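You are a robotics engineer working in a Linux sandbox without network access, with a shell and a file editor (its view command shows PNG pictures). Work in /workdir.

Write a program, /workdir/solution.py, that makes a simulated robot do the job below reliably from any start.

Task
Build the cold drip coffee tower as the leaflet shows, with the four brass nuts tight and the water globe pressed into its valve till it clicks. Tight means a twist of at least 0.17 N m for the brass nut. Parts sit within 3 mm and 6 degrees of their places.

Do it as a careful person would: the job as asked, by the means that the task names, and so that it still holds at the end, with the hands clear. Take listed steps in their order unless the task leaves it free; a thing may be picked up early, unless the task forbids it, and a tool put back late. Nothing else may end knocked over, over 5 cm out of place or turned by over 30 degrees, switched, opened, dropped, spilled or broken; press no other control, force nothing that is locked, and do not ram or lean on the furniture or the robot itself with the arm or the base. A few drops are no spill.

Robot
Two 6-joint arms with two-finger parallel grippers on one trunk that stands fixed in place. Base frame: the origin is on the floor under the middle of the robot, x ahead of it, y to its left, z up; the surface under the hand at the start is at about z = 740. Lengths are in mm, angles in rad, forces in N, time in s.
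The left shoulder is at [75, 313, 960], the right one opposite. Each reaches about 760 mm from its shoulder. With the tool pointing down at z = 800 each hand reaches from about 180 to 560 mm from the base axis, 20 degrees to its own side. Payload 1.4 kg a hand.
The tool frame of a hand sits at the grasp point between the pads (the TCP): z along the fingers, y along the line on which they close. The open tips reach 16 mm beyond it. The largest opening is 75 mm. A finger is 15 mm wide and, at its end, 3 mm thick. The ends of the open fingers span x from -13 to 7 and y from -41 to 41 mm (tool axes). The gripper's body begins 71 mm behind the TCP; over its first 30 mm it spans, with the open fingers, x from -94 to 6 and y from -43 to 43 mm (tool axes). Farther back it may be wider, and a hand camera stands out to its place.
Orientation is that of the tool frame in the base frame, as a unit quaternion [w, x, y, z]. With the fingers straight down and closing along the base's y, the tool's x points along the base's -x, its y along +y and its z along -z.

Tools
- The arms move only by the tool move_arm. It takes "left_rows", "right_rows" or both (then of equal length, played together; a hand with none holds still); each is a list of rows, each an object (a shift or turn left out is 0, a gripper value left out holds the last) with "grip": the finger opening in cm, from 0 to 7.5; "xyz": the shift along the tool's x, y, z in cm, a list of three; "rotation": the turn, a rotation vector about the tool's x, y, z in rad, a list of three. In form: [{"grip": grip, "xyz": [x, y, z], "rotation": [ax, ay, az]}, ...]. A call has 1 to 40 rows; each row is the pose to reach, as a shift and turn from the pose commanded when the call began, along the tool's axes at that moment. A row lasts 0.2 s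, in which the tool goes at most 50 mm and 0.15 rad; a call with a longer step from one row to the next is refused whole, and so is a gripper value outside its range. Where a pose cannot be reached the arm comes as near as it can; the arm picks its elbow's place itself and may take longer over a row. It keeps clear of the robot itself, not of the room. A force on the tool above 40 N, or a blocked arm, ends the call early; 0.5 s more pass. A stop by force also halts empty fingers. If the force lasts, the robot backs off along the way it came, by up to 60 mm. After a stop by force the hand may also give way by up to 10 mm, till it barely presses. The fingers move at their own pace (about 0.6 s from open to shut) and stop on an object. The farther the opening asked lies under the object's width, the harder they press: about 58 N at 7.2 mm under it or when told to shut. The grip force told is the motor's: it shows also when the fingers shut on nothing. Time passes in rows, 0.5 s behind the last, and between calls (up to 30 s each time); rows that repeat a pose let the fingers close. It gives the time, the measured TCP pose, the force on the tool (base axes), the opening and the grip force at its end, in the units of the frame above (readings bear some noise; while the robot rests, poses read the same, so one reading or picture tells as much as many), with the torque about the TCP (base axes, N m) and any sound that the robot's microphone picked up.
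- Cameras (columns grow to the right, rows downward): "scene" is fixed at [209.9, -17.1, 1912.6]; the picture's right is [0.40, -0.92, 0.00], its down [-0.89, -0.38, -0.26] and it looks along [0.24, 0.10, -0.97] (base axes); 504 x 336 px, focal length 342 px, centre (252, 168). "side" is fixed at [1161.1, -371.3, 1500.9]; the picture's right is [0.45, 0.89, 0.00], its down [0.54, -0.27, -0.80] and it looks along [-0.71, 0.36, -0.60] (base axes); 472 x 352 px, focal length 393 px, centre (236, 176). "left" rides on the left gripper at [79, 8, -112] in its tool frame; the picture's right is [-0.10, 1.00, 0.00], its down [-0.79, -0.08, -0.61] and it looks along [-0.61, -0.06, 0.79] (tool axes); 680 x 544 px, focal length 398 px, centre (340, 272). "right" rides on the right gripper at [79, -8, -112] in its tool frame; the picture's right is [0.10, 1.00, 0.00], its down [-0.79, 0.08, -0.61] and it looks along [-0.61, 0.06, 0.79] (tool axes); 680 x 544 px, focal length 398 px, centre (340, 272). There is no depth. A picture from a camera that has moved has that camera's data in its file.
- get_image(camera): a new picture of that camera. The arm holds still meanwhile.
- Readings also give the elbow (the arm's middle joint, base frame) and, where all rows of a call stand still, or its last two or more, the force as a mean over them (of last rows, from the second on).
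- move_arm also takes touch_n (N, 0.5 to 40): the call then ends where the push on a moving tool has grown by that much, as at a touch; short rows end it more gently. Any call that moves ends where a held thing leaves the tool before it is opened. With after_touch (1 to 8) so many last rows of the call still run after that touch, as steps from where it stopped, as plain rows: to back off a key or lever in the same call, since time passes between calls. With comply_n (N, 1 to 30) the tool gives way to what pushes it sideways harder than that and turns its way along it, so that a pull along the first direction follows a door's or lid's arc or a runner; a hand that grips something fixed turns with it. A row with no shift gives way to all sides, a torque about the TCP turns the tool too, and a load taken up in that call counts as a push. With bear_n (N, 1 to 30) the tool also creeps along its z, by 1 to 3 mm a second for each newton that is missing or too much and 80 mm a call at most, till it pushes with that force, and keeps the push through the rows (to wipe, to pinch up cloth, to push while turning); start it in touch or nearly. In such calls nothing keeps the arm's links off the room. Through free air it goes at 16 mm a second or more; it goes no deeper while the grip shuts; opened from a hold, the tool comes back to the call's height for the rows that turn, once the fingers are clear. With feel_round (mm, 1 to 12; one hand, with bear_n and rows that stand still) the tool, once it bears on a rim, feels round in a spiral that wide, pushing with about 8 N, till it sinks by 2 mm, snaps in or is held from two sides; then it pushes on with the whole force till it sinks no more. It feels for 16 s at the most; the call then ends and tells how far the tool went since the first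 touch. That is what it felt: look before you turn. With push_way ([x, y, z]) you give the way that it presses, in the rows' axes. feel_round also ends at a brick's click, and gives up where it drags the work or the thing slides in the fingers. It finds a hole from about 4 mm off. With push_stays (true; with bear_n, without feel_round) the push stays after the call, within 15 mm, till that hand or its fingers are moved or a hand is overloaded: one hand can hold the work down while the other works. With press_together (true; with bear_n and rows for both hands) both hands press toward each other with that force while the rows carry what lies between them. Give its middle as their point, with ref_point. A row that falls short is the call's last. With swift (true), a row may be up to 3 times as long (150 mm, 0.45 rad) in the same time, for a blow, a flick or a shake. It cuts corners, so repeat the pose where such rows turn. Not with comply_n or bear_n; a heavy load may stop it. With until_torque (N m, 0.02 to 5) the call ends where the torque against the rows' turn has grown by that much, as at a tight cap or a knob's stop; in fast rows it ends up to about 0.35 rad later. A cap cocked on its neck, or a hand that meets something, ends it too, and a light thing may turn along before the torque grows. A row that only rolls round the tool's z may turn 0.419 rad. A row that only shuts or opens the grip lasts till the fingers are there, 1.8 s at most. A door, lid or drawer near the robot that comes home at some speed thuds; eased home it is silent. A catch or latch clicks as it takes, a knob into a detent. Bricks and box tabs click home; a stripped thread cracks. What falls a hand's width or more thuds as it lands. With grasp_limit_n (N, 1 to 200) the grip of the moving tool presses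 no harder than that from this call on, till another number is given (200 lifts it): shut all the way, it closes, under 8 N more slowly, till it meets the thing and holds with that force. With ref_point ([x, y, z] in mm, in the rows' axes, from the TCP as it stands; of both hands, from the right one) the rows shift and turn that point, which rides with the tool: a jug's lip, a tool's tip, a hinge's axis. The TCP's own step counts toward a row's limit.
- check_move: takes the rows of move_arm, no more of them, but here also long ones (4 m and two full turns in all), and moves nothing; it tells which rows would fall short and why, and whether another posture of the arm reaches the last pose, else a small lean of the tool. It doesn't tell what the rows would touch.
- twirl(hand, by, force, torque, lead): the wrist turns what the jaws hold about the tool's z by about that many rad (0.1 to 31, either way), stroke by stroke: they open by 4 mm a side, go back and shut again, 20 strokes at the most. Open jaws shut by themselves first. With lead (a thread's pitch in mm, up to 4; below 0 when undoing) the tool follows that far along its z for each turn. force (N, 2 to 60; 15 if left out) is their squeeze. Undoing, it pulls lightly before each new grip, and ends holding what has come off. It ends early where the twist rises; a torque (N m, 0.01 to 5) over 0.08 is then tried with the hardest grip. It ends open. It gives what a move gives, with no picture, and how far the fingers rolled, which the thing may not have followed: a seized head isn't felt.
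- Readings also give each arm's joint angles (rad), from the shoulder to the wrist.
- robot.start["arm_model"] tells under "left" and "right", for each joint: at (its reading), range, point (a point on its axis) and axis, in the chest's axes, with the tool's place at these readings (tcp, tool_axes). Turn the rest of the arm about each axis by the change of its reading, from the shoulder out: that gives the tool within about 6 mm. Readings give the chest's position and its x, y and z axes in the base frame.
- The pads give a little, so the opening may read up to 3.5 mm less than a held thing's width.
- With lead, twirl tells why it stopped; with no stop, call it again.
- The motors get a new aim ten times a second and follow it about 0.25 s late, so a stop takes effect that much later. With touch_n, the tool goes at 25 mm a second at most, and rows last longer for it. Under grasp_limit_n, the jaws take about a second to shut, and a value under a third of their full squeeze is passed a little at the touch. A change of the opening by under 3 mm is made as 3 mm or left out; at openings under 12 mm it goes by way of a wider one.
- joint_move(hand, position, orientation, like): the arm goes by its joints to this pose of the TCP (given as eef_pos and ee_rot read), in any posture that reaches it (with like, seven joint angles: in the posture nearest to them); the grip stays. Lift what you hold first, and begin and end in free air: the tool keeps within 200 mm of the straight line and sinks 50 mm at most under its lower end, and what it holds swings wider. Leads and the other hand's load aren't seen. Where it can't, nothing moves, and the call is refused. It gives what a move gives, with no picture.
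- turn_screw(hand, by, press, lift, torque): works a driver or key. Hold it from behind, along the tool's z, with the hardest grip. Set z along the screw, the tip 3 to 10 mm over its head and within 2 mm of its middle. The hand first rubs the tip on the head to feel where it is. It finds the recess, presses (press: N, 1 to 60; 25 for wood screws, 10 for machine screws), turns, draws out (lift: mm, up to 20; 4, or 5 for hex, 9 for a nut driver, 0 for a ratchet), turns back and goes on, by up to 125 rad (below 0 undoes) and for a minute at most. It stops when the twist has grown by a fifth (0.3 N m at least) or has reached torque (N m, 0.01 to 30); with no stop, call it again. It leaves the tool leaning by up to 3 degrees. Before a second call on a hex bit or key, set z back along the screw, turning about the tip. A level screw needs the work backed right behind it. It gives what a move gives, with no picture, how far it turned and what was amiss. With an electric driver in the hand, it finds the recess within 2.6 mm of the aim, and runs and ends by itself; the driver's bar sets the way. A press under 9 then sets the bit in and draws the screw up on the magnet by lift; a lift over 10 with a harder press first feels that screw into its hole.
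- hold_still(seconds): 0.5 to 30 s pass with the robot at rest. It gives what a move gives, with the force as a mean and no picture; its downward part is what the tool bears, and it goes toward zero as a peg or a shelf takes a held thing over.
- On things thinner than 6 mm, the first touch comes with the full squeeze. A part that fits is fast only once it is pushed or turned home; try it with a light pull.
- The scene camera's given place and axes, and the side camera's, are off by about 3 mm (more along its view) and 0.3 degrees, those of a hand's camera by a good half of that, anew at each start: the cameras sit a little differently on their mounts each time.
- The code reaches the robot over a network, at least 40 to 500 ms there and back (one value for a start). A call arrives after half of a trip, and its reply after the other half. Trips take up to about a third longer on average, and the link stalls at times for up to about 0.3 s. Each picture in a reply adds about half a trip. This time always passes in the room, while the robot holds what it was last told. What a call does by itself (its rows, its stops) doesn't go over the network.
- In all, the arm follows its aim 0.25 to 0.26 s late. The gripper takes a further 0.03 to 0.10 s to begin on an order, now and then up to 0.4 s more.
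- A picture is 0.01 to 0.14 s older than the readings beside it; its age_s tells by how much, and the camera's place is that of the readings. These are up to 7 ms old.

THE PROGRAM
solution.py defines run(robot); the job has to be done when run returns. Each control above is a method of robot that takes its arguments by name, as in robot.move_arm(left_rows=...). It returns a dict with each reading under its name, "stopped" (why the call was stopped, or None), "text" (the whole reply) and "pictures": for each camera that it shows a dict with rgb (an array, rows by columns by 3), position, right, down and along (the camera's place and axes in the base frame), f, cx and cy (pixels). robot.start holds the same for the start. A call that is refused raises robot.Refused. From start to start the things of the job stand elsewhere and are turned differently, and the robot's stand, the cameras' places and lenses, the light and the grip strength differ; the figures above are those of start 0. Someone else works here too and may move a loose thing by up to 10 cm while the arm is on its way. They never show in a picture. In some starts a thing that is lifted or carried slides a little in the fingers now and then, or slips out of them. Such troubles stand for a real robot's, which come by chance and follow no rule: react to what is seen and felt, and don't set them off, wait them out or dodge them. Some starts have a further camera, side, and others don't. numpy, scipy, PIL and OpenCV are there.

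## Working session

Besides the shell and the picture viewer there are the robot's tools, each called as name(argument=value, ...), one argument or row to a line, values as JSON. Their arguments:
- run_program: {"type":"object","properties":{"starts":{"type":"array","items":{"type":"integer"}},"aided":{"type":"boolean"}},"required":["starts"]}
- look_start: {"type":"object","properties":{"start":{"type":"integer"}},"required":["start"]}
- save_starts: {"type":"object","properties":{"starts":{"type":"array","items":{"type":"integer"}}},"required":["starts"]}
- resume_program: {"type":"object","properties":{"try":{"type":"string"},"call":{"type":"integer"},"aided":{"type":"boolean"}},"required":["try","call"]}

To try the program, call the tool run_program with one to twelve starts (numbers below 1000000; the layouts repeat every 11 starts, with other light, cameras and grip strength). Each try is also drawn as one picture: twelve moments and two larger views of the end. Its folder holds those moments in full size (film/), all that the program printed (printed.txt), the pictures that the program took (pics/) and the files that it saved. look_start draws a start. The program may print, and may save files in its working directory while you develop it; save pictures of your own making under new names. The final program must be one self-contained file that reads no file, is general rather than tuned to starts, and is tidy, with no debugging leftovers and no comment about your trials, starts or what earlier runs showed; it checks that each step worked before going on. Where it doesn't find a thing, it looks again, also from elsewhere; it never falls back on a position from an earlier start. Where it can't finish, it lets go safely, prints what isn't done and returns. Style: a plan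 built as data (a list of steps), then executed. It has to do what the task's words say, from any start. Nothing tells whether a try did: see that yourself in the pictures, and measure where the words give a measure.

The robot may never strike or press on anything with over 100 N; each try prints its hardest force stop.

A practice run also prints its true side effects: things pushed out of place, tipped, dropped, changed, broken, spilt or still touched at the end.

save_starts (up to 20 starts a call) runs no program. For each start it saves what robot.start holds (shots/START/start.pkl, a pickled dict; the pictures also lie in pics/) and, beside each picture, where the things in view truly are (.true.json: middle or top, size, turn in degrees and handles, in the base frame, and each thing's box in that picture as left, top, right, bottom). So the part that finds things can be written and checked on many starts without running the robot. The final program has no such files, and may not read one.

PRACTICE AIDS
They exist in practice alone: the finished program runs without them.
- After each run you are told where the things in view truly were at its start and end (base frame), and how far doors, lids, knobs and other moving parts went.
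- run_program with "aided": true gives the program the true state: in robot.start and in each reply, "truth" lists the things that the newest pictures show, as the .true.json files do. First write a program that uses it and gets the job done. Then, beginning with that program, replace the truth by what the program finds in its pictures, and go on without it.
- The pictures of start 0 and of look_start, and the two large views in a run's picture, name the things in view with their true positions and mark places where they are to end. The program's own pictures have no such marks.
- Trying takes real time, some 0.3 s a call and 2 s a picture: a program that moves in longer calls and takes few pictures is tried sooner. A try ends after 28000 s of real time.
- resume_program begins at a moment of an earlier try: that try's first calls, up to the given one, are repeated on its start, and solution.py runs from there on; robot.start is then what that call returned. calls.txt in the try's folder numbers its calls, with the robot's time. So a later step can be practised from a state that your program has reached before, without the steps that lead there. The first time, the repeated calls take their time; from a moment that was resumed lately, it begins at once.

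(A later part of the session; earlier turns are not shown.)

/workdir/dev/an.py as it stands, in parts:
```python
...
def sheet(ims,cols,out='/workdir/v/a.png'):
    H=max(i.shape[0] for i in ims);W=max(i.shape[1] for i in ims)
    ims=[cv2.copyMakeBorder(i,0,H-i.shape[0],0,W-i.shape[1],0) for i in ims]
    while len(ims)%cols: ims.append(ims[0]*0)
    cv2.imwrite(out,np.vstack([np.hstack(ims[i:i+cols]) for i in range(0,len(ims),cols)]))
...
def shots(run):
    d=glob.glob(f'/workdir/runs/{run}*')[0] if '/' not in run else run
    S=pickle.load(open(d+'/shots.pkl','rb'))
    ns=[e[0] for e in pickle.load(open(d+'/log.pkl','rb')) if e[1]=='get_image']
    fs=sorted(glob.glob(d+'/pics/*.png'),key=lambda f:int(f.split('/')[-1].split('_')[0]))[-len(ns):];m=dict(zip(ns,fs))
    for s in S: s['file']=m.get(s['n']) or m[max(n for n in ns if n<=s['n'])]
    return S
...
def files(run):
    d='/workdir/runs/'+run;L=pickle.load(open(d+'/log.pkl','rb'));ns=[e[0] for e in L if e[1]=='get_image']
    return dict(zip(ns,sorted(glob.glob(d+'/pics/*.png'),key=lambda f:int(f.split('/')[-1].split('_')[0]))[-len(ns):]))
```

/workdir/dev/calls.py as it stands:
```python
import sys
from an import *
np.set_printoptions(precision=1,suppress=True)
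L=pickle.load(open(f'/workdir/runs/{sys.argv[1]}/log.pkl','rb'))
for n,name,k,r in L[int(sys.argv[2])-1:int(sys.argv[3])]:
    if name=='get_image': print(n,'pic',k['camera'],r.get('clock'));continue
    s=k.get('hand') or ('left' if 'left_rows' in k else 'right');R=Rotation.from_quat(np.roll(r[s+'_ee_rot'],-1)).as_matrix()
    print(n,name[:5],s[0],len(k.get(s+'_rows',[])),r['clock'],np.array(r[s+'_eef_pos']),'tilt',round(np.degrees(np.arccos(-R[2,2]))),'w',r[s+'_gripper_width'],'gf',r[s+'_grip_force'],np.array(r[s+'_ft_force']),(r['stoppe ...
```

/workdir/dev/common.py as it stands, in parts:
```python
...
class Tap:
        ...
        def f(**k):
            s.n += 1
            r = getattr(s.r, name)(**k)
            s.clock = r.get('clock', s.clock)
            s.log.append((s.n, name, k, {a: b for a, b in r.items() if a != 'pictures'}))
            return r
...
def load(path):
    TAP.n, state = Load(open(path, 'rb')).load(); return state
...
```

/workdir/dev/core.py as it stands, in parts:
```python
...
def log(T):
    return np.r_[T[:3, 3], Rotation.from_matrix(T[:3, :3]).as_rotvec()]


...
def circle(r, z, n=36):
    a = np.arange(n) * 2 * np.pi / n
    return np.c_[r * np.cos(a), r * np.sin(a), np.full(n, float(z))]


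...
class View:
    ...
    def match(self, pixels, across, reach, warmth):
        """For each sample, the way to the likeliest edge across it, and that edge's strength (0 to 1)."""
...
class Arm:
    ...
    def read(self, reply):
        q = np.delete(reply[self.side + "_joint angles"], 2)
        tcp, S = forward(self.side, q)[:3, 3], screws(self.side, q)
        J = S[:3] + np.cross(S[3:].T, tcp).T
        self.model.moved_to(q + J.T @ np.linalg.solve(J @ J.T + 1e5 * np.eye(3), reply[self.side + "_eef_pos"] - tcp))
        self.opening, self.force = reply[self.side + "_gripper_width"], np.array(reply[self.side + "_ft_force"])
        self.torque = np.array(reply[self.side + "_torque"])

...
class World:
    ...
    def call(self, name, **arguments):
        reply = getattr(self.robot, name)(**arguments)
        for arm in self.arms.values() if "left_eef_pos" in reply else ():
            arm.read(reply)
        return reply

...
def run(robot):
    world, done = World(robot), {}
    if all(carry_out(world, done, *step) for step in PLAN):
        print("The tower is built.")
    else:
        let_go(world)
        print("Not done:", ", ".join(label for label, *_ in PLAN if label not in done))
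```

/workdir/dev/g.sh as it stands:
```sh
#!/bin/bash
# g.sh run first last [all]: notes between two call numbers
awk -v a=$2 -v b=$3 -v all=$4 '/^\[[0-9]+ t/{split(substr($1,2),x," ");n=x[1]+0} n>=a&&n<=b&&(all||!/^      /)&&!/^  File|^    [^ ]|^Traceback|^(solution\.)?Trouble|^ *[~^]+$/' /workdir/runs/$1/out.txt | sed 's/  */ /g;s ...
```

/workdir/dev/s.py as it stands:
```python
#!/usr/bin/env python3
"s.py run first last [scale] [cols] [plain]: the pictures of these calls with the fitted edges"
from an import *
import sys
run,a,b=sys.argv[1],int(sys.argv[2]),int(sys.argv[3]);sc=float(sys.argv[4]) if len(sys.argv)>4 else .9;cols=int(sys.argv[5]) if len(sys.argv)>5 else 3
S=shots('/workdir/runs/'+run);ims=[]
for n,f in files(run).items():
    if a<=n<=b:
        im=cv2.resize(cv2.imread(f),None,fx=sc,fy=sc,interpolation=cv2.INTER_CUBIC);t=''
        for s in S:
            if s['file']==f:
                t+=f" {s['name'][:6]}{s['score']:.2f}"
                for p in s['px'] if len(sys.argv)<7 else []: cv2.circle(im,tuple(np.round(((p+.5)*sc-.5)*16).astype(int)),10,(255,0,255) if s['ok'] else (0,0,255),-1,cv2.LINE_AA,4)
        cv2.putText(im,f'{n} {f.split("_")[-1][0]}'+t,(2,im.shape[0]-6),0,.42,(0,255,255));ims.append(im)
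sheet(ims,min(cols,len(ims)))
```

```bash
cd /workdir && export OMP_NUM_THREADS=1 OPENBLAS_NUM_THREADS=1; dev/g.sh 025_start17 0 40 all | cut -c1-150 | tail -62; python3 dev/calls.py 025_start17 25 40; cd dev; python3 s.py 025_start17 30 38 0.8 2
```

```text
 left pillar rack ok 0.72 s3 n213 d[-4.4 2.6 -1.]
 left pale pillar ok 0.76 s12 n204 d[-0.9 0.7 1.5]
 left dark pillar ok 0.62 s2 n161 d[-0.7 0. 0.6]
 left dark pillar ok 0.72 s1 n159 d[-0.1 0.3 0.2]
 left nut ok 0.78 s1 n82 d[0. 2.5 0.]
 left shelf ok 0.80 s6 n347 d[1.8 4.8 -0.7]
 left shelf ok 0.82 s1 n208 d[0.8 0.9 -0.4]
 right shelf ok 0.66 s2 n231 d[-4.7 -8.2 -16.1]
 right shelf ok 0.57 s1 n188 d[1.1 1.4 -0.4]
 right glass rack ok 0.77 s6 n113 d[5.8 0.2 0.7]
 right cup ok 0.67 s1 n118 d[-0.2 -0.2 0.7]
 right nut ok 0.78 s0 n26 d[-0.1 0.1 0.]
 right glass rack ok 0.62 s3 n304 d[0.1 -2.1 -2.8]
 right shelf ok 0.66 s0 n179 d[-0.6 -0. -0.1]
 right cup ok 0.60 s1 n147 d[0.2 0.3 -0.1]
 right valve ok 0.70 s1 n139 d[0.5 0.3 -0.3]
 right globe ok 0.51 s0 n164 d[0.2 0. -0.3]
 right filter ok 0.77 s1 n89 d[-1.8 0.2 -0.1]
 right nut ok 0.55 s3 n47 d[0.1 0.5 0.4]
 right glass rack ok 0.66 s2 n171 d[0.5 -2.2 -2.]
 right cup ok 0.59 s2 n67 d[-1.2 0. 0.6]
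 right valve ok 0.77 s2 n72 d[0.5 -0.1 -0.1]
 right globe NO 0.27 s0 n33 d[-0. -0. 0.]
 right lid ok 0.76 s0 n170 d[-0. -0.3 -0.2]
 left shelf ok 0.70 s0 n235 d[0. -0.7 -0.6]
 left glass rack ok 0.82 s3 n223 d[-1. 0.2 -1.7]
 left base ok 0.74 s4 n520 d[-2.3 1.2 -0.8]
 left base ok 0.52 s2 n539 d[-0.4 1.2 -7.7]
 left glass rack ok 0.75 s1 n212 d[1.5 0.4 1.1]
 left base ok 0.75 s1 n526 d[1. 0.1 -0.4]
 left base ok 0.75 s0 n530 d[-1.3 0.1 -0.8]
[25 t67] confirm base [494.79 21.15 751.86] 0.03 [1.46, 1.01]
 left base ok 0.74 s1 n530 d[0.4 -0. -0.3]
[25 t67] aside right [340. -210. 740.] 0.0 0 0
[25 t67] fit nut right 0.0 23.0 [-2.01 -2.01 19.53]
 right base ok 0.54 s4 n367 d[0.5 -0.8 -1.3]
 right pillar rack ok 0.58 s2 n161 d[-0.8 0.3 0.7]
 right shelf ok 0.68 s3 n146 d[0. 0.2 0.8]
 right dark pillar NO 0.42 s1 n91 d[-0.5 0.2 0.1]
 right dark pillar ok 0.70 s2 n84 d[-0.8 -0.4 0.5]
 right nut ok 0.61 s1 n81 d[0.4 0.9 0.3]
 right base NO 0.44 s37 n403 d[1.7 -2.1 0.2]
 right shelf ok 0.55 s8 n194 d[1.4 -1.2 0.3]
 right pillar rack ok 0.66 s19 n163 d[2. -0.1 0.3]
 right dark pillar ok 0.48 s1 n93 d[0.6 0. 0.1]
 right dark pillar ok 0.70 s11 n85 d[1. 0.2 -0.]
 right nut NO 0.16 s0 n81 d[0.1 -0.1 -0.]
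[31 t91] pick miss [-0.63 0.77 -0.07] [-0. -0.06 -0.15]
[32 t93] closed 22.4 [-0.99 0.26 0.02] [-0.07 -0.14 -0.04]
[33 t95] lifted 22.4 [-0.9 0.3 -3.6]
[33 t95] put down
 right shelf ok 0.61 s4 n210 d[0.4 -1.6 -4.4]
 right base ok 0.71 s3 n151 d[1.5 -0.3 -0.4]
 right shelf ok 0.62 s3 n154 d[-0.1 0.3 0.4]
 right glass rack ok 0.79 s1 n119 d[0.8 0.5 0.3]
 right pale pillar ok 0.55 s1 n77 d[0.1 -0.1 0.2]
 right nut NO 0.34 s1 n68 d[1.1 -0.3 1.5]
 right nut NO 0.37 s2 n69 d[0.3 -1.1 -1.6]
 right nut NO 0.38 s8 n68 d[2.7 -0.6 3.9]
 right nut NO 0.34 s2 n69 d[1.4 -0.1 1.1]
[39 t108] gap [0.48 -0.8 1.94] 0 [0.6 -0.2 3.8]
[40 t111] gap [2.15 0.12 1.91] 0 [-0.5 0.5 -0.5]
25 pic left None
26 move_ l 37 80.1 [ 201.1  525.  1031.3] tilt 27 w 74.9 gf 0.0 [2.4 2.3 2.5]  
27 move_ r 31 87.3 [348.3 -23.  774. ] tilt 20 w 38.1 gf 0.0 [0.2 0.4 1.7]  
28 pic right None
29 move_ r 2 89.0 [354.3 -23.  775.7] tilt 20 w 38.1 gf 0.0 [-3.3 -1.8 -0.5]  
30 pic right None
31 move_ r 6 91.3 [352.  -23.1 757.1] tilt 20 w 38.1 gf 0.1 [1.2 0.1 1.5]  
32 move_ r 3 92.7 [352.7 -23.1 757. ] tilt 20 w 22.4 gf 52.9 [0.3 0.7 0.8]  
33 move_ r 6 94.6 [352.3 -23.8 773.2] tilt 20 w 22.4 gf 53.2 [-0.9  0.3 -3.6]  
34 move_ r 15 98.5 [ 343.  -211.5  773.6] tilt 21 w 22.4 gf 53.0 [1.  1.7 1.6]  
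35 pic right None
36 move_ r 5 100.8 [ 336.7 -218.6  759.4] tilt 19 w 22.4 gf 53.1 [ 0.7  0.5 -0.3]  crash
37 move_ r 10 103.7 [ 338.8 -216.7  761.1] tilt 20 w 22.4 gf 52.8 [ 1.5 -0.2 -1.9]  
38 move_ r 10 106.4 [ 339.5 -215.9  762.5] tilt 20 w 22.4 gf 53.0 [-0.9 -0.3  0. ]  
39 move_ r 5 108.2 [ 339.6 -216.6  755.8] tilt 20 w 22.4 gf 53.1 [ 0.6 -0.2  3.8]  
40 move_ r 10 110.9 [ 341.5 -215.7  755.6] tilt 20 w 22.4 gf 53.7 [-0.5  0.5 -0.5]  
```

View /workdir/v/a.png

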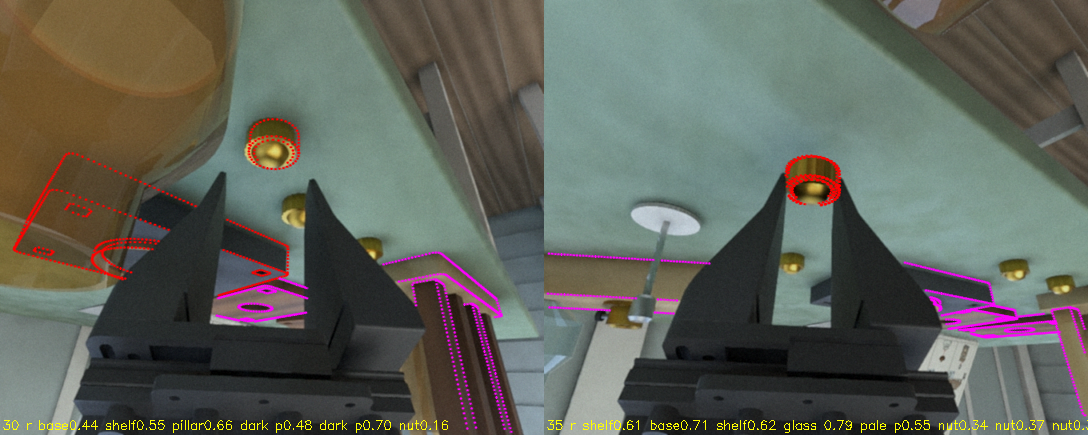

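```bash
cd /workdir && python3 - <<'E'
import pickle
L=pickle.load(open('/workdir/runs/025_start17/log.pkl','rb'))
for n,name,k,r in L[:40]:
    t=[(t['centre'],t['tilt']) for t in r.get('truth',[]) if 'carafe' in t['name']]
    if name=='get_image': print(n,k['camera'],r.get('clock'),t)
E
cat dev/moved2.py | head -30; python3 dev/moved2.py 025; cd dev;  python3 s.py 025_start17 17 28 0.55 3 plain
```

```text
5 scene None [([404.0, -143.0, 785.0], 0)]
7 left None [([404.0, -143.0, 785.0], 0)]
9 left None [([404.0, -143.0, 785.0], 0)]
11 left None [([404.0, -143.0, 785.0], 0)]
14 right None [([404.0, -143.0, 785.0], 0)]
16 right None [([404.0, -143.0, 785.0], 0)]
18 right None [([404.0, -143.0, 785.0], 0)]
20 scene None [([404.0, -143.0, 785.0], 0)]
21 scene None [([404.0, -143.0, 785.0], 0)]
23 left None [([404.0, -143.0, 785.0], 0)]
25 left None [([404.0, -143.0, 785.0], 0)]
28 right None [([342.0, -97.0, 785.0], 0)]
30 right None [([342.0, -97.0, 785.0], 0)]
35 right None [([224.0, -218.0, 682.0], 85)]
"things on the table that appear at a new place"
from an import *
import sys,re
np.set_printoptions(precision=0,suppress=True)
for d in sorted(glob.glob(f'/workdir/runs/{sys.argv[1]}_start*'),key=lambda d:int(d.split('start')[1])):
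    L=pickle.load(open(d+'/log.pkl','rb'));seen={};out=[];txt=open(d+'/out.txt').read()
    ev=[(int(a),b) for a,b in re.findall(r'\[(\d+) t\d+\] (fit \S+|aside|drag|base at|closed|placed|MISHAP)',txt)]
    for n,name,k,r in L:
        for t in r.get('truth',[]):
            c=np.array(t['centre']);key=t['name']
            if c[2]>830: continue
            S=seen.setdefault(key,[])
            if n>22 and S and min(np.linalg.norm(c-o) for o in S)>12:
                e=[x for x in ev if x[0]<=n][-1:]
                if e and e[0][1] not in('closed',) and not (key.endswith('base') and e[0][1]=='drag'): out.append(f"{n} {key.split()[-1]} {c} ({e[0][1]}) d{min(np.linalg.norm(c-o) for o in S):.0f}")
            S.append(c)
    print(d.split('start')[1],'; '.join(out[:9]))
12 
13 603 nut [ 362. -234.  748.] (placed) d142
14 562 nut [ 337. -128.  748.] (MISHAP) d538; 601 nut [ 346. -196.  748.] (MISHAP) d69; 754 nut [338. 126. 771.] (MISHAP) d255; 756 nut [340. 127. 759.] (MISHAP) d12
15 
16 
17 27 carafe [342. -97. 785.] (fit nut) d77
18 
19 773 nut [446. 432. 748.] (MISHAP) d657
20 565 nut [344. 114. 748.] (MISHAP) d451; 565 nut [ 341. -131.  748.] (MISHAP) d238; 565 nut [ 339. -252.  748.] (MISHAP) d121
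21 
22 
23 
```

View /workdir/v/a.png

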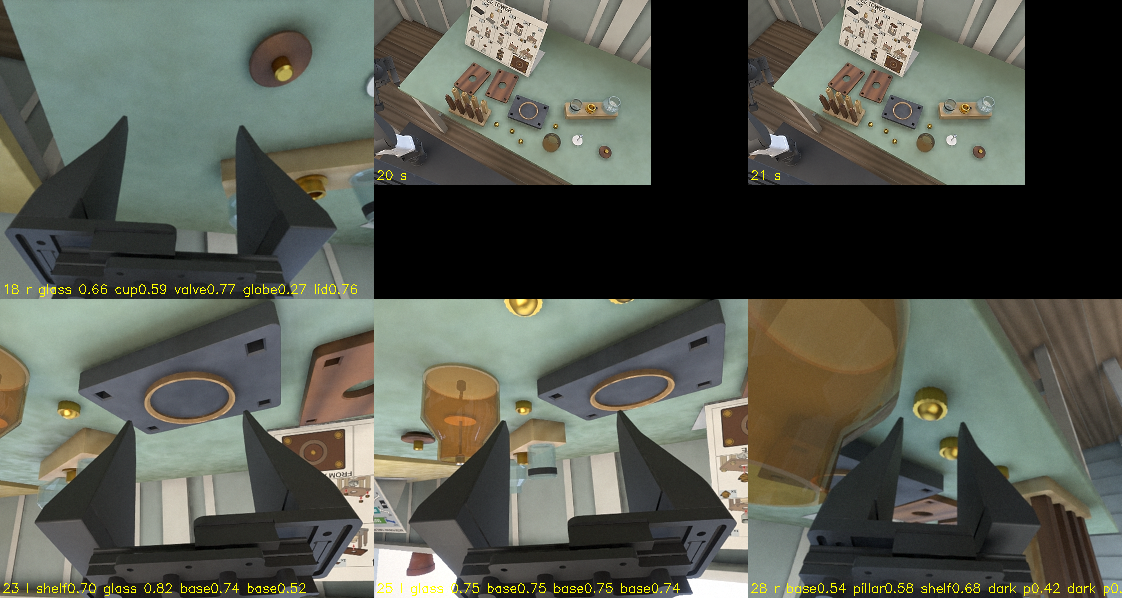

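```bash
cd /workdir && export OMP_NUM_THREADS=1 OPENBLAS_NUM_THREADS=1; dev/g.sh 025_start14 480 530 all | grep -v " pillar\| rack\| cup\| filter" | cut -c1-150 | tail -90; python3 dev/calls.py 025_start14 486 522; python3 - <<'E'
import pickle
L=pickle.load(open('/workdir/runs/025_start14/log.pkl','rb'))
for n,name,k,r in L[485:530]:
    t=[(t['name'][:5],t['centre'],t['yaw'],t['tilt']) for t in r.get('truth',[]) if t['centre'][2]>950]
    if name=='get_image': print(n,k['camera'],str(t).replace('.0',''))
E
```

```text
[482 t1006] fit shelf left 0.0 37.0 [-5.62 -40. 17.79]
 left shelf ok 0.80 s3 n206 d[0. 1.8 -0.6]
 left shelf ok 0.75 s3 n226 d[0. -0.7 -0.1]
[487 t1016] pick miss [0.05 0.05 -0.27] [0.25 -0.14 0.03]
[488 t1018] closed 40.5 [0.03 -0.01 -0.71] [0.25 -0.09 0.05]
[489 t1021] lifted 40.5 [-0.2 0.5 -3.3]
 left shelf NO 0.41 s1 n259 d[-0.6 -0.1 0.4]
 left shelf NO 0.40 s10 n259 d[-0.4 0.1 3.5]
 left shelf NO 0.20 s9 n262 d[0.2 -0.2 4.2]
 left shelf NO 0.20 s8 n262 d[-1.6 -1.5 0.3]
 left shelf NO 0.20 s9 n258 d[-1.9 -1.2 1.5]
 left shelf NO 0.41 s2 n259 d[-0.6 -0.1 0.4]
 right shelf ok 0.51 s2 n101 d[1.5 -1.5 -0.3]
 right shelf ok 0.59 s1 n379 d[-0.2 0.8 1.]
 left shelf NO 0.44 s0 n258 d[-0.5 -0.3 -0.2]
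 left shelf NO 0.37 s7 n259 d[-0.1 -0.4 2.7]
 left shelf NO 0.25 s11 n262 d[0.2 -0. 4.3]
 left shelf NO 0.21 s6 n257 d[-1.5 -1.1 0.4]
 left shelf NO 0.21 s10 n259 d[-1.3 -1.5 1.6]
 left shelf NO 0.43 s2 n258 d[-0.5 -0.2 -0.2]
 right shelf ok 0.54 s1 n88 d[-0. -0.2 -0.2]
 right shelf ok 0.64 s1 n378 d[-0.3 -0.6 -0.4]
 right shelf ok 0.57 s4 n382 d[-0.4 1.1 -1.5]
 right shelf ok 0.73 s2 n195 d[-0.4 1. -0.2]
 right shelf ok 0.74 s6 n384 d[-0.4 1.7 1.3]
 right shelf ok 0.73 s12 n290 d[-0.5 2.2 2.1]
[498 t1042] SLID right shelf 0.67 [-0.68 -0.15 -6.21] [-5.14 -0.16 0.18] 40.5
 right shelf ok 0.59 s5 n383 d[-0.1 1.6 -0.3]
[498 t1042] aligned [-1.04 1.7 -7.49]
 left shelf NO 0.21 s11 n259 d[-0.1 -0.6 5.]
 left shelf NO 0.20 s15 n254 d[-1.9 -1.8 -0.9]
 left shelf NO 0.21 s12 n253 d[-2. -1.6 1.1]
 left shelf NO 0.23 s12 n254 d[-1.3 -1.3 4.]
 left shelf NO 0.15 s4 n244 d[-0.2 -0.1 1.6]
 left shelf NO 0.20 s8 n255 d[-0.6 -1.6 1.]
 right shelf ok 0.55 s0 n85 d[0. -0.1 -0.1]
 right shelf ok 0.55 s5 n371 d[0.5 -0.4 2.7]
 right shelf ok 0.74 s7 n195 d[-0. 1.2 -2.5]
 right shelf ok 0.72 s3 n389 d[-0.2 1.6 -0.7]
 right shelf ok 0.71 s7 n389 d[0.2 1.8 2.3]
 right shelf ok 0.66 s9 n290 d[0.9 0.3 3.4]
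[501 t1047] SLID right shelf 0.66 [-0.42 0.31 -4.95] [-5.25 -0.2 0.17] 40.5
 right shelf ok 0.76 s1 n195 d[0.2 1. -0.7]
[501 t1047] aligned [-0.31 1.34 -6.79]
 left shelf NO 0.15 s10 n258 d[-1.2 -1.5 0.7]
 left shelf NO 0.23 s20 n251 d[-2.2 -2.4 2.5]
 left shelf NO 0.22 s22 n256 d[-1.9 -2.7 3.8]
 left shelf NO 0.14 s18 n242 d[-1.3 -1.4 2.6]
 left shelf NO 0.12 s4 n302 d[1.3 0.6 -0.1]
 left shelf NO 0.19 s20 n252 d[-1.6 -2.7 1.2]
 right shelf ok 0.56 s1 n83 d[0. -0.1 -0.1]
 right shelf ok 0.49 s2 n376 d[0.3 0.6 0.2]
 right shelf ok 0.55 s14 n390 d[-0.6 1.6 -4.2]
 right shelf ok 0.71 s4 n390 d[-0.5 2. -1.5]
 right shelf ok 0.62 s8 n195 d[-0.4 1.7 2.5]
 right shelf ok 0.61 s11 n288 d[1.4 -0.3 3.]
[506 t1057] SLID right shelf 0.64 [-0.97 0.12 -7.02] [-6.32 -0.16 -0.09] 40.5
 right shelf ok 0.71 s2 n389 d[0. 1.5 -0.6]
[506 t1057] aligned [-0.56 1.11 -6.47]
[510 t1069] gap [0.25 -1.79 0.6] 20 [3.2 -4.6 1.6]
[511 t1072] gap [4.8 -2.93 19.54] 0 [3. -4. 6.2]
[512 t1074] gap [-3.57 1.13 8.02] 0 [-2.8 3.8 -4.9]
[513 t1077] gap [-3.25 -0.68 -1.45] end [-3.9 5.7 -3.7]
 left shelf NO 0.25 s9 n230 d[-3. -3.9 0.5]
 right shelf ok 0.55 s1 n76 d[0. 0.1 0.2]
 right shelf ok 0.46 s3 n350 d[0. 0.9 -1.9]
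[518 t1080] placed shelf [-0.45 0.14 -1.58] [-0.44 0.2 0.5]
[518 t1080] fit nut right 0.0 44.0 [-4.88 -4.88 17.72]
 right base ok 0.57 s2 n95 d[0.2 -0.2 0.1]
 right nut ok 0.56 s7 n71 d[0.7 1.3 0.5]
 right base ok 0.61 s1 n97 d[0.2 -0.2 0.1]
 right nut ok 0.53 s0 n71 d[-0. 0. 0.1]
[524 t1102] pick miss [0.71 1.08 -0.34] [-0.04 -0.04 -0.29]
[526 t1106] closed 22.3 [0.15 0.68 -0.24] [0.04 -0.04 -0.13]
[527 t1108] lifted 22.3 [1. 1. -3.9]
 right shelf NO 0.19 s2 n108 d[0.7 1.4 1.]
 right nut ok 0.49 s0 n63 d[-0.1 0.1 0.3]
 right nut NO 0.44 s4 n63 d[-0.3 -0.2 -3.1]
 right nut ok 0.46 s6 n66 d[0.2 0.4 4.]
 right nut ok 0.49 s0 n63 d[0. 0.2 0.2]
 left shelf NO 0.18 s5 n256 d[-0.2 -0.7 1.2]
 left nut ok 0.72 s8 n74 d[-1.2 -0.1 3.2]
 right shelf NO 0.13 s1 n102 d[-0.7 0.4 0.3]
 right nut ok 0.51 s0 n63 d[-0. -0.2 0.]
 right nut ok 0.51 s6 n63 d[-0.3 -0.3 -3.8]
 right nut ok 0.49 s8 n62 d[0.2 -0.1 4.4]
 right nut ok 0.52 s0 n61 d[0. -0.1 -0.]
 left shelf NO 0.18 s1 n256 d[0.3 0.1 -0.]
 left nut ok 0.53 s2 n77 d[-0.6 -0. 0.7]
486 pic left None
487 move_ l 7 1016.3 [600.6 182.6 761.6] tilt 39 w 58.1 gf 0.0 [-2.6  0.2  1.2]  
488 move_ l 3 1018.0 [600.3 182.5 762. ] tilt 39 w 40.5 gf 54.7 [-0.3 -0.1  0.8]  
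489 move_ l 12 1021.0 [598.6 183.3 796.1] tilt 38 w 40.5 gf 54.8 [-0.2  0.5 -3.3]  
490 move_ l 25 1028.4 [ 394.2  -31.4 1071.8] tilt 39 w 40.5 gf 54.3 [-3.5  4.7 -4.2]  
491 pic left None
492 move_ r 15 1034.5 [ 358.  -234.6 1084.5] tilt 58 w 31.6 gf 0.0 [ 2.1  0.4 -0.2]  
493 pic right None
494 move_ l 5 1036.5 [ 395.9  -32.3 1059.6] tilt 39 w 40.5 gf 54.6 [ 3.7 -4.5  2. ]  
495 move_ l 10 1039.1 [ 394.5  -31.9 1058.2] tilt 39 w 40.5 gf 55.0 [ 0.7  0.1 -1.6]  
496 move_ l 10 1041.7 [ 395.4  -32.8 1058.7] tilt 39 w 40.5 gf 54.6 [ 0.7 -1.1 -1.1]  
497 pic left None
498 pic right None
499 move_ l 10 1047.0 [ 394.4  -35.3 1060.9] tilt 39 w 40.5 gf 54.5 [-4.   4.5 -5.2]  
500 pic left None
501 pic right None
502 move_ l 10 1051.8 [ 392.8  -38.4 1062.6] tilt 40 w 40.5 gf 54.8 [-4.3  4.9 -6.4]  
503 move_ l 10 1054.4 [ 393.6  -36.5 1062.7] tilt 39 w 40.5 gf 54.7 [-5.   6.6 -7.6]  
504 move_ l 10 1057.0 [ 393.1  -37.8 1064.3] tilt 40 w 40.5 gf 54.9 [1.8 0.1 0.1]  
505 pic left None
506 pic right None
507 move_ l 10 1062.0 [ 391.1  -40.5 1066.1] tilt 41 w 40.5 gf 55.1 [-1.   1.  -2.8]  
508 move_ l 10 1064.5 [ 390.9  -40.6 1063.5] tilt 41 w 40.5 gf 54.3 [ 1.1 -1.1 -1.5]  
509 move_ l 10 1067.1 [ 390.8  -40.1 1063.8] tilt 40 w 40.5 gf 54.9 [-1.7  2.4 -4.5]  
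510 move_ l 6 1068.9 [ 391.4  -42.5 1054.6] tilt 41 w 40.5 gf 55.0 [ 3.2 -4.6  1.6]  
511 move_ l 10 1071.5 [ 395.2  -43.  1053.2] tilt 44 w 40.5 gf 54.4 [ 3.  -4.   6.2]  
512 move_ l 10 1074.1 [ 388.   -40.2 1041.9] tilt 39 w 40.5 gf 54.7 [-2.8  3.8 -4.9]  
513 move_ l 10 1076.7 [ 388.5  -41.8 1033. ] tilt 40 w 40.5 gf 54.1 [-3.9  5.7 -3.7]  
514 move_ l 2 1077.7 [ 389.3  -41.  1033.6] tilt 40 w 40.5 gf 54.4 [-2.6  2.4 -4.2]  
515 move_ l 3 1078.8 [ 389.1  -40.9 1033.3] tilt 40 w 58.5 gf 0.0 [0.6 0.1 0.3]  
516 move_ l 3 1080.0 [ 389.5  -40.1 1040.6] tilt 40 w 58.5 gf 0.0 [-4.6  5.1 -3.2]  
517 pic left None
518 pic right None
519 move_ l 31 1089.1 [ 232.1  500.1 1025.7] tilt 22 w 58.5 gf 0.0 [1.8 1.3 1.7]  
520 move_ r 31 1098.6 [334.9 118.  775.6] tilt 43 w 37.6 gf 0.1 [-1.3  1.5  2.7]  
521 pic right None
522 move_ r 2 1099.9 [336.6 116.5 773. ] tilt 43 w 37.6 gf 0.2 [-2.8 -3.6  0.7]  
486 left [('pale ', [447, -88, 961], -136, 0), ('pale ', [351, 13, 961], -137, 0), ('pale ', [512, -26, 961], -136, 0), ('pale ', [416, 75, 961], -135, 0)]
491 left [('pale ', [447, -88, 961], -136, 0), ('pale ', [351, 13, 961], -137, 0), ('pale ', [512, -26, 961], -136, 0), ('pale ', [416, 75, 961], -135, 0), ('tower', [431, -6, 1053], -46, 0)]
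493 right [('pale ', [447, -88, 961], -136, 0), ('pale ', [351, 13, 961], -137, 0), ('pale ', [512, -26, 961], -136, 0), ('pale ', [416, 75, 961], -135, 0), ('tower', [431, -6, 1054], -46, 0)]
497 left [('pale ', [447, -88, 961], -136, 0), ('pale ', [351, 13, 961], -137, 0), ('pale ', [512, -26, 961], -136, 0), ('pale ', [416, 75, 961], -135, 0), ('tower', [431, -8, 1040], -46, 0)]
498 right [('pale ', [447, -88, 961], -136, 0), ('pale ', [351, 13, 961], -137, 0), ('pale ', [512, -26, 961], -136, 0), ('pale ', [416, 75, 961], -135, 0), ('tower', [431, -8, 1040], -46, 0)]
500 left [('pale ', [447, -88, 961], -136, 0), ('pale ', [351, 13, 961], -137, 0), ('pale ', [512, -26, 961], -136, 0), ('pale ', [416, 75, 961], -135, 0), ('tower', [431, -10, 1046], -47, 5)]
501 right [('pale ', [447, -88, 961], -136, 0), ('pale ', [351, 13, 961], -137, 0), ('pale ', [512, -26, 961], -136, 0), ('pale ', [416, 75, 961], -135, 0), ('tower', [431, -10, 1046], -47, 5)]
505 left [('pale ', [447, -88, 961], -136, 0), ('pale ', [351, 13, 961], -137, 0), ('pale ', [512, -26, 961], -136, 0), ('pale ', [416, 75, 961], -135, 0), ('tower', [430, -12, 1053], -47, 11)]
506 right [('pale ', [447, -88, 961], -136, 0), ('pale ', [351, 13, 961], -137, 0), ('pale ', [512, -26, 961], -136, 0), ('pale ', [416, 75, 961], -135, 0), ('tower', [430, -12, 1053], -47, 11)]
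517 left [('pale ', [445, -92, 962], -137, 4), ('pale ', [349, 10, 961], -137, 3), ('pale ', [513, -26, 961], -136, 0), ('pale ', [416, 75, 961], -135, 0), ('tower', [428, -13, 1022], -47, 12)]
518 right [('pale ', [445, -92, 962], -137, 4), ('pale ', [349, 10, 961], -137, 3), ('pale ', [513, -26, 961], -136, 0), ('pale ', [416, 75, 961], -135, 0), ('tower', [428, -13, 1022], -47, 12)]
521 right [('pale ', [445, -92, 962], -137, 4), ('pale ', [349, 10, 961], -137, 3), ('pale ', [513, -26, 961], -136, 0), ('pale ', [416, 75, 961], -135, 0), ('tower', [428, -13, 1022], -47, 12)]
523 right [('pale ', [445, -92, 962], -137, 4), ('pale ', [349, 10, 961], -137, 3), ('pale ', [513, -26, 961], -136, 0), ('pale ', [416, 75, 961], -135, 0), ('tower', [428, -13, 1022], -47, 12)]
529 right [('pale ', [445, -92, 962], -137, 4), ('pale ', [349, 10, 961], -137, 3), ('pale ', [513, -26, 961], -136, 0), ('pale ', [416, 75, 961], -135, 0), ('tower', [428, -13, 1022], -47, 12)]
```

```bash
cd /workdir/dev && export OMP_NUM_THREADS=1 OPENBLAS_NUM_THREADS=1; cat > v2.py <<'E'
#!/usr/bin/env python3
"v2.py run:call[:name] ...: these pictures with the last fit of each (or the named) part"
from an import *
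import sys
ims=[];sc=.8
for a in sys.argv[1:]:
    run,n,*name=a.split(':');n=int(n);S=[s for s in shots('/workdir/runs/'+run) if s['file']==files(run)[n]];f=files(run)[n]
    im=cv2.resize(cv2.imread(f),None,fx=sc,fy=sc,interpolation=cv2.INTER_CUBIC);t=''
    if name: S=[s for s in S if name[0] in s['name']][-1:]
    for s in S:
        t+=f" {s['name'][:6]}{s['score']:.2f}"
        for p in s['px']: cv2.circle(im,tuple(np.round(((p+.5)*sc-.5)*16).astype(int)),9,(255,0,255) if s['ok'] else (0,0,255),-1,cv2.LINE_AA,4)
    cv2.putText(im,f'{run[-2:]} {n} {f.split("_")[-1][0]}'+t,(2,im.shape[0]-6),0,.42,(0,255,255));ims.append(im)
sheet(ims,min(3 if len(ims)>4 else 2,len(ims)))
E
python3 v2.py 025_start14:497:shelf 025_start14:498:shelf 025_start14:517:shelf 025_start14:518:shelf; cd ..; dev/g.sh 025_start13 0 9999 | grep -n -B8 "can't be made" | cut -c1-120
```

```text
Still running in the background as job /tmp/bash_jobs.1000/498a9472b794 (pid 8545).
```

View /workdir/v/a.png

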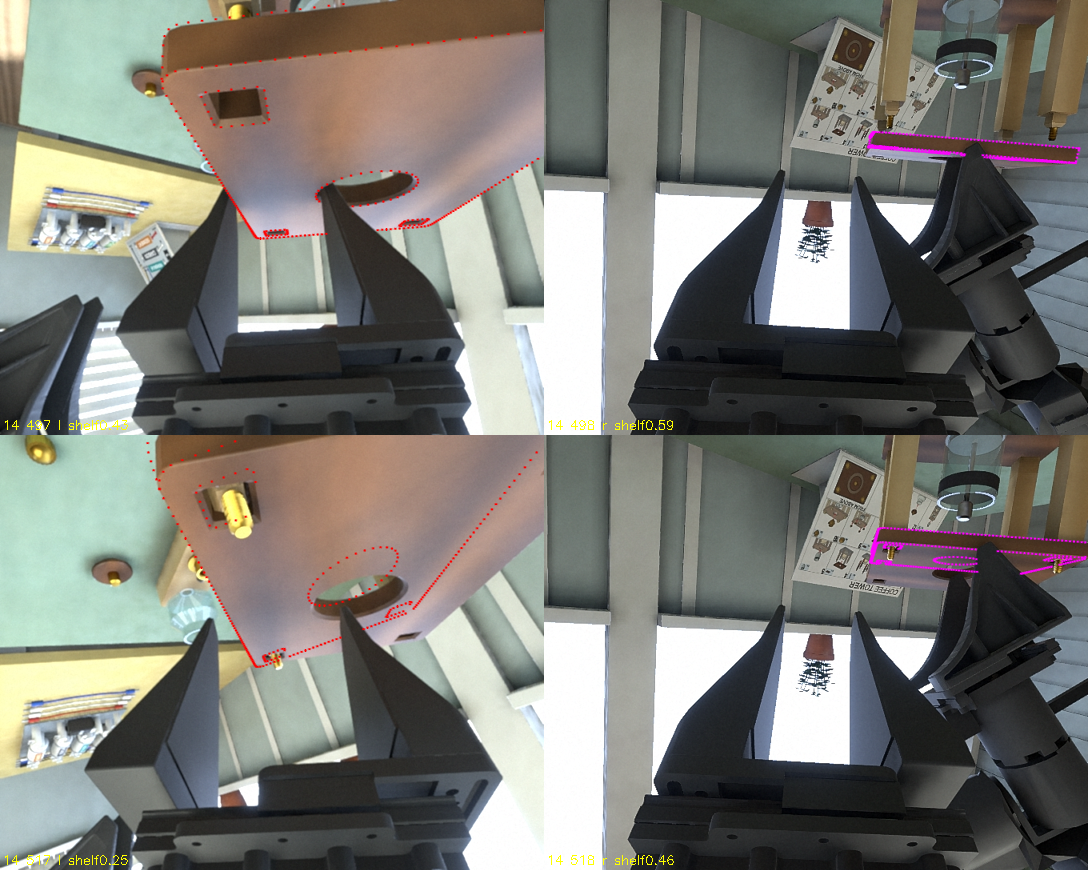

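```bash
kill -- -$(cat /tmp/bash_jobs.1000/498a9472b794/pid) 2>/dev/null; cd /workdir/dev && export OMP_NUM_THREADS=1 OPENBLAS_NUM_THREADS=1; cat > v2.py <<'E'
#!/usr/bin/env python3
"v2.py run:call[:name] ...: these pictures with the last fit of each (or the named) part"
from an import *
import sys
ims=[];sc=.8;FS=functools.lru_cache(None)(files);SH=functools.lru_cache(None)(shots)
for a in sys.argv[1:]:
    run,n,*name=a.split(':');n=int(n);f=FS(run)[n];S=[s for s in SH('/workdir/runs/'+run) if s['file']==f]
    im=cv2.resize(cv2.imread(f),None,fx=sc,fy=sc,interpolation=cv2.INTER_CUBIC);t=''
    if name: S=[s for s in S if name[0] in s['name']][-1:]
    for s in S:
        t+=f" {s['name'][:6]}{s['score']:.2f}"
        for p in s['px']: cv2.circle(im,tuple(np.round(((p+.5)*sc-.5)*16).astype(int)),9,(255,0,255) if s['ok'] else (0,0,255),-1,cv2.LINE_AA,4)
    cv2.putText(im,f'{run[-2:]} {n} {f.split("_")[-1][0]}'+t,(2,im.shape[0]-6),0,.42,(0,255,255));ims.append(im)
sheet(ims,min(3 if len(ims)>4 else 2,len(ims)))
E
time timeout 200 python3 v2.py 025_start14:497:shelf 025_start14:498:shelf 025_start14:517:shelf 025_start14:518:shelf; cd ..; dev/g.sh 025_start13 0 9999 | grep -n -B8 "can't be made" | cut -c1-120
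```

```text
167-[520 t1167] gap [0.33 -0.08 1.55] 8 [2.1 -0.4 0.]
168-[521 t1168] gap [-0.27 -0.23 -0.48] 0 [1.3 -0.6 2.3]
169-[522 t1171] gap [0.27 0.99 -0.44] end [-1.2 -0.9 2.1]
170-[527 t1177] placed pale pillar [-0.11 0.25 -0.01] [-0.2 -0.42 0.05]
171-[527 t1177] fit shelf left 0.0 37.0 [-5.62 40. 17.79]
172-[532 t1191] pick miss [0.09 -0.45 -1.42] [0.01 0.12 0.03]
173-[536 t1200] closed 41.5 [-4.02 -1.65 0.74] [0.21 -0.93 0.07]
174-[537 t1203] lifted 41.3 [-0.1 0.2 -4.5]
175:upper shelf: the shelf can't be made out in the hand
176:<run_path>.Trouble: the shelf can't be made out in the hand
real	0m2.290s
user	0m1.141s
sys	0m0.213s
```

View /workdir/v/a.png

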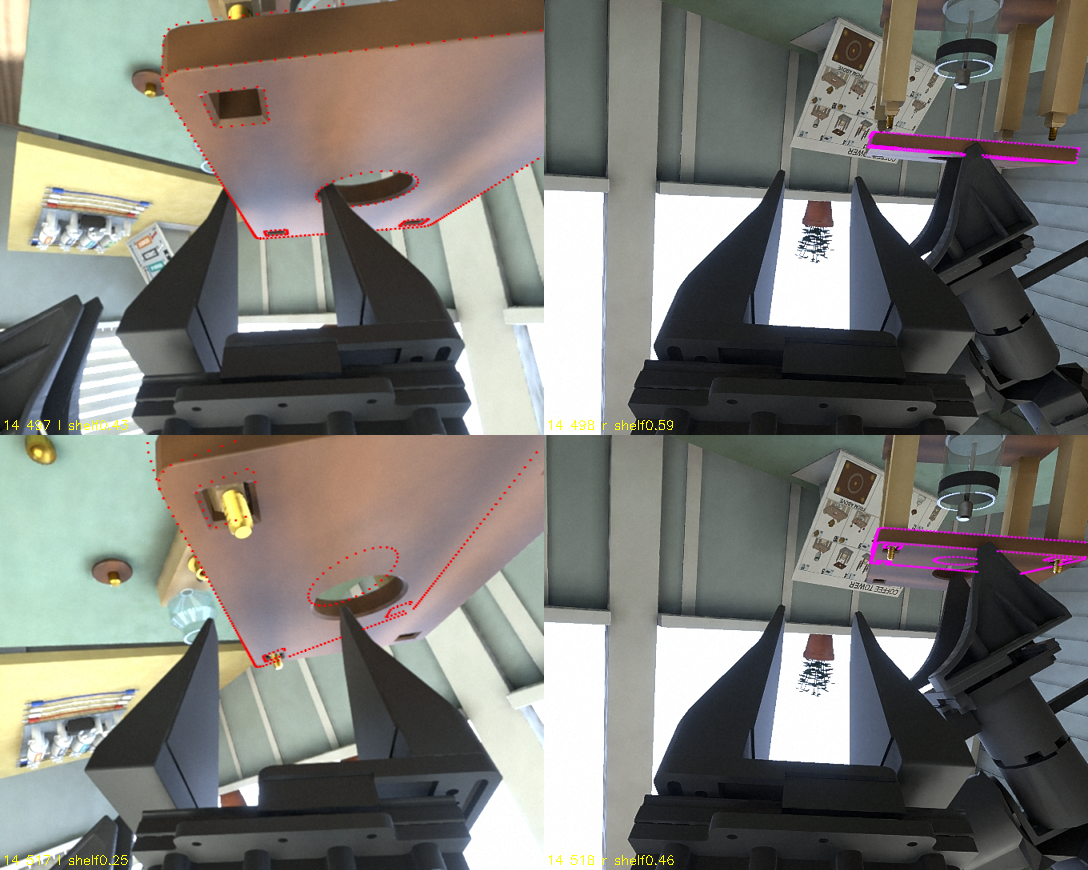

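```bash
cd /workdir && cat > dev/sc.py <<'E'
"scores of the last two looks before 'placed' and of the held part's final observe in each watch"
import re,glob,sys,collections,numpy as np
P=collections.defaultdict(list);H=collections.defaultdict(list)
for d in sorted(glob.glob(f'/workdir/runs/{sys.argv[1]}_start*')):
    L=open(d+'/out.txt').read().split('\n');st=d.split('start')[1];arm=None;count=collections.Counter();buf=[]
    for l in L:
        m=re.match(r'\[(\d+) t\d+\] fit (.*) (left|right)',l)
        if m: name,arm=m[2],m[3]
        m=re.match(r'      (left|right) (.*) (ok|NO) ?([\d.]+)?',l)
        if m: buf.append((m[1],m[2],float(m[4] or 0)));continue
        m=re.match(r'\[(\d+) t\d+\] (placed|aligned)',l)
        if m:
            g=lambda own:([s for c,n,s in buf if n==name and (c==arm)==own] or [-1])[-1]
            k=name+(str(count[name]) if name=='shelf' else '')
            (P if m[2]=='placed' else H)[k].append((g(True),g(False),st,m[1]))
            if m[2]=='placed': count[name]+=1
        if l.startswith('['): buf=[]
for T,t in((P,'placed'),(H,'aligned')):
    print(t)
    for k,v in T.items():
        a=np.array([x[:2] for x in v]);w=sorted(v,key=lambda x:max(x[0],.2)+max(x[1],.2))[:4]
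        print(f'{k:12} n{len(v)} own',np.percentile(a[:,0],[0,10,50]).round(2),'other',np.percentile(a[:,1],[0,10,50]).round(2),' '.join(f'{a:.2f}+{b:.2f}@{s}:{n}' for a,b,s,n in w))
E
python3 dev/sc.py 025
```

```text
placed
carafe       n11 own [0.54 0.56 0.65] other [0.5  0.52 0.6 ] 0.54+0.60@16:187 0.65+0.50@13:204 0.61+0.57@22:178 0.56+0.62@20:213
dark pillar  n44 own [0.63 0.66 0.74] other [0.46 0.61 0.7 ] 0.68+0.53@13:265 0.63+0.59@16:246 0.81+0.46@18:221 0.74+0.55@13:296
shelf0       n11 own [0.59 0.62 0.7 ] other [0.65 0.67 0.75] 0.59+0.67@22:323 0.64+0.67@21:317 0.62+0.75@15:292 0.62+0.77@14:321
cup          n11 own [0.63 0.68 0.76] other [0.49 0.64 0.7 ] 0.81+0.49@14:350 0.68+0.64@19:436 0.63+0.73@16:365 0.71+0.70@22:351
filter       n11 own [0.72 0.73 0.8 ] other [0.62 0.64 0.65] 0.72+0.68@21:372 0.77+0.65@18:386 0.73+0.69@20:411 0.80+0.62@22:382
pale pillar  n44 own [0.64 0.67 0.71] other [0.53 0.64 0.72] 0.72+0.53@21:455 0.66+0.65@22:435 0.65+0.67@16:470 0.66+0.66@20:471
shelf1       n11 own [0.25 0.59 0.65] other [0.46 0.47 0.68] 0.25+0.46@14:518 0.65+0.47@16:525 0.60+0.65@22:522 0.68+0.60@13:571
nut          n40 own [0.5  0.6  0.66] other [0.53 0.62 0.8 ] 0.65+0.53@21:730 0.60+0.62@22:655 0.66+0.58@18:740 0.62+0.63@12:742
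valve        n10 own [0.66 0.71 0.76] other [0.59 0.64 0.76] 0.80+0.59@19:1128 0.75+0.65@13:1024 0.66+0.74@16:897 0.74+0.73@22:903
globe        n10 own [0.45 0.52 0.59] other [0.47 0.52 0.55] 0.58+0.47@16:933 0.55+0.53@19:1159 0.45+0.64@21:923 0.59+0.54@18:960
lid          n10 own [0.57 0.58 0.62] other [0.35 0.36 0.45] 0.58+0.35@13:1088 0.57+0.36@16:979 0.62+0.36@20:1006 0.63+0.40@22:961
aligned
carafe       n14 own [0.53 0.56 0.68] other [0.54 0.57 0.67] 0.55+0.60@16:179 0.69+0.54@14:170 0.68+0.55@14:173 0.62+0.61@18:181
dark pillar  n48 own [0.23 0.53 0.67] other [0.42 0.58 0.67] 0.23+0.63@21:202 0.41+0.64@20:234 0.43+0.65@16:206 0.57+0.53@16:264
shelf0       n12 own [0.5  0.53 0.6 ] other [0.58 0.59 0.66] 0.50+0.58@13:345 0.53+0.61@22:315 0.54+0.66@15:284 0.55+0.69@14:312
cup          n11 own [0.62 0.63 0.72] other [0.47 0.49 0.61] 0.70+0.50@18:349 0.67+0.55@16:354 0.76+0.49@19:426 0.72+0.55@13:377
filter       n15 own [0.69 0.71 0.76] other [0.38 0.42 0.5 ] 0.69+0.46@16:379 0.80+0.38@14:370 0.80+0.40@14:366 0.78+0.45@15:336
pale pillar  n51 own [0.36 0.41 0.66] other [0.54 0.63 0.77] 0.37+0.65@19:485 0.51+0.54@16:459 0.38+0.68@21:391 0.50+0.60@16:406
shelf1       n13 own [-1.   -1.    0.51] other [0.51 0.55 0.64] -1.00+0.59@14:498 0.30+0.55@13:563 -1.00+0.71@14:506 -1.00+0.76@14:501
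nut          n55 own [0.42 0.46 0.52] other [0.17 0.26 0.59] 0.49+0.22@14:624 0.47+0.24@14:683 0.51+0.17@21:721 0.46+0.26@14:688
valve        n11 own [0.61 0.63 0.71] other [0.62 0.63 0.7 ] 0.61+0.70@16:888 0.64+0.67@21:883 0.67+0.66@13:1012 0.71+0.63@15:789
globe        n10 own [0.4  0.41 0.48] other [0.37 0.44 0.52] 0.41+0.45@16:918 0.52+0.37@18:944 0.40+0.51@13:1043 0.48+0.47@12:895
lid          n10 own [0.4  0.42 0.46] other [0.41 0.43 0.44] 0.45+0.41@20:999 0.43+0.46@16:970 0.45+0.45@18:976 0.47+0.44@15:844
```

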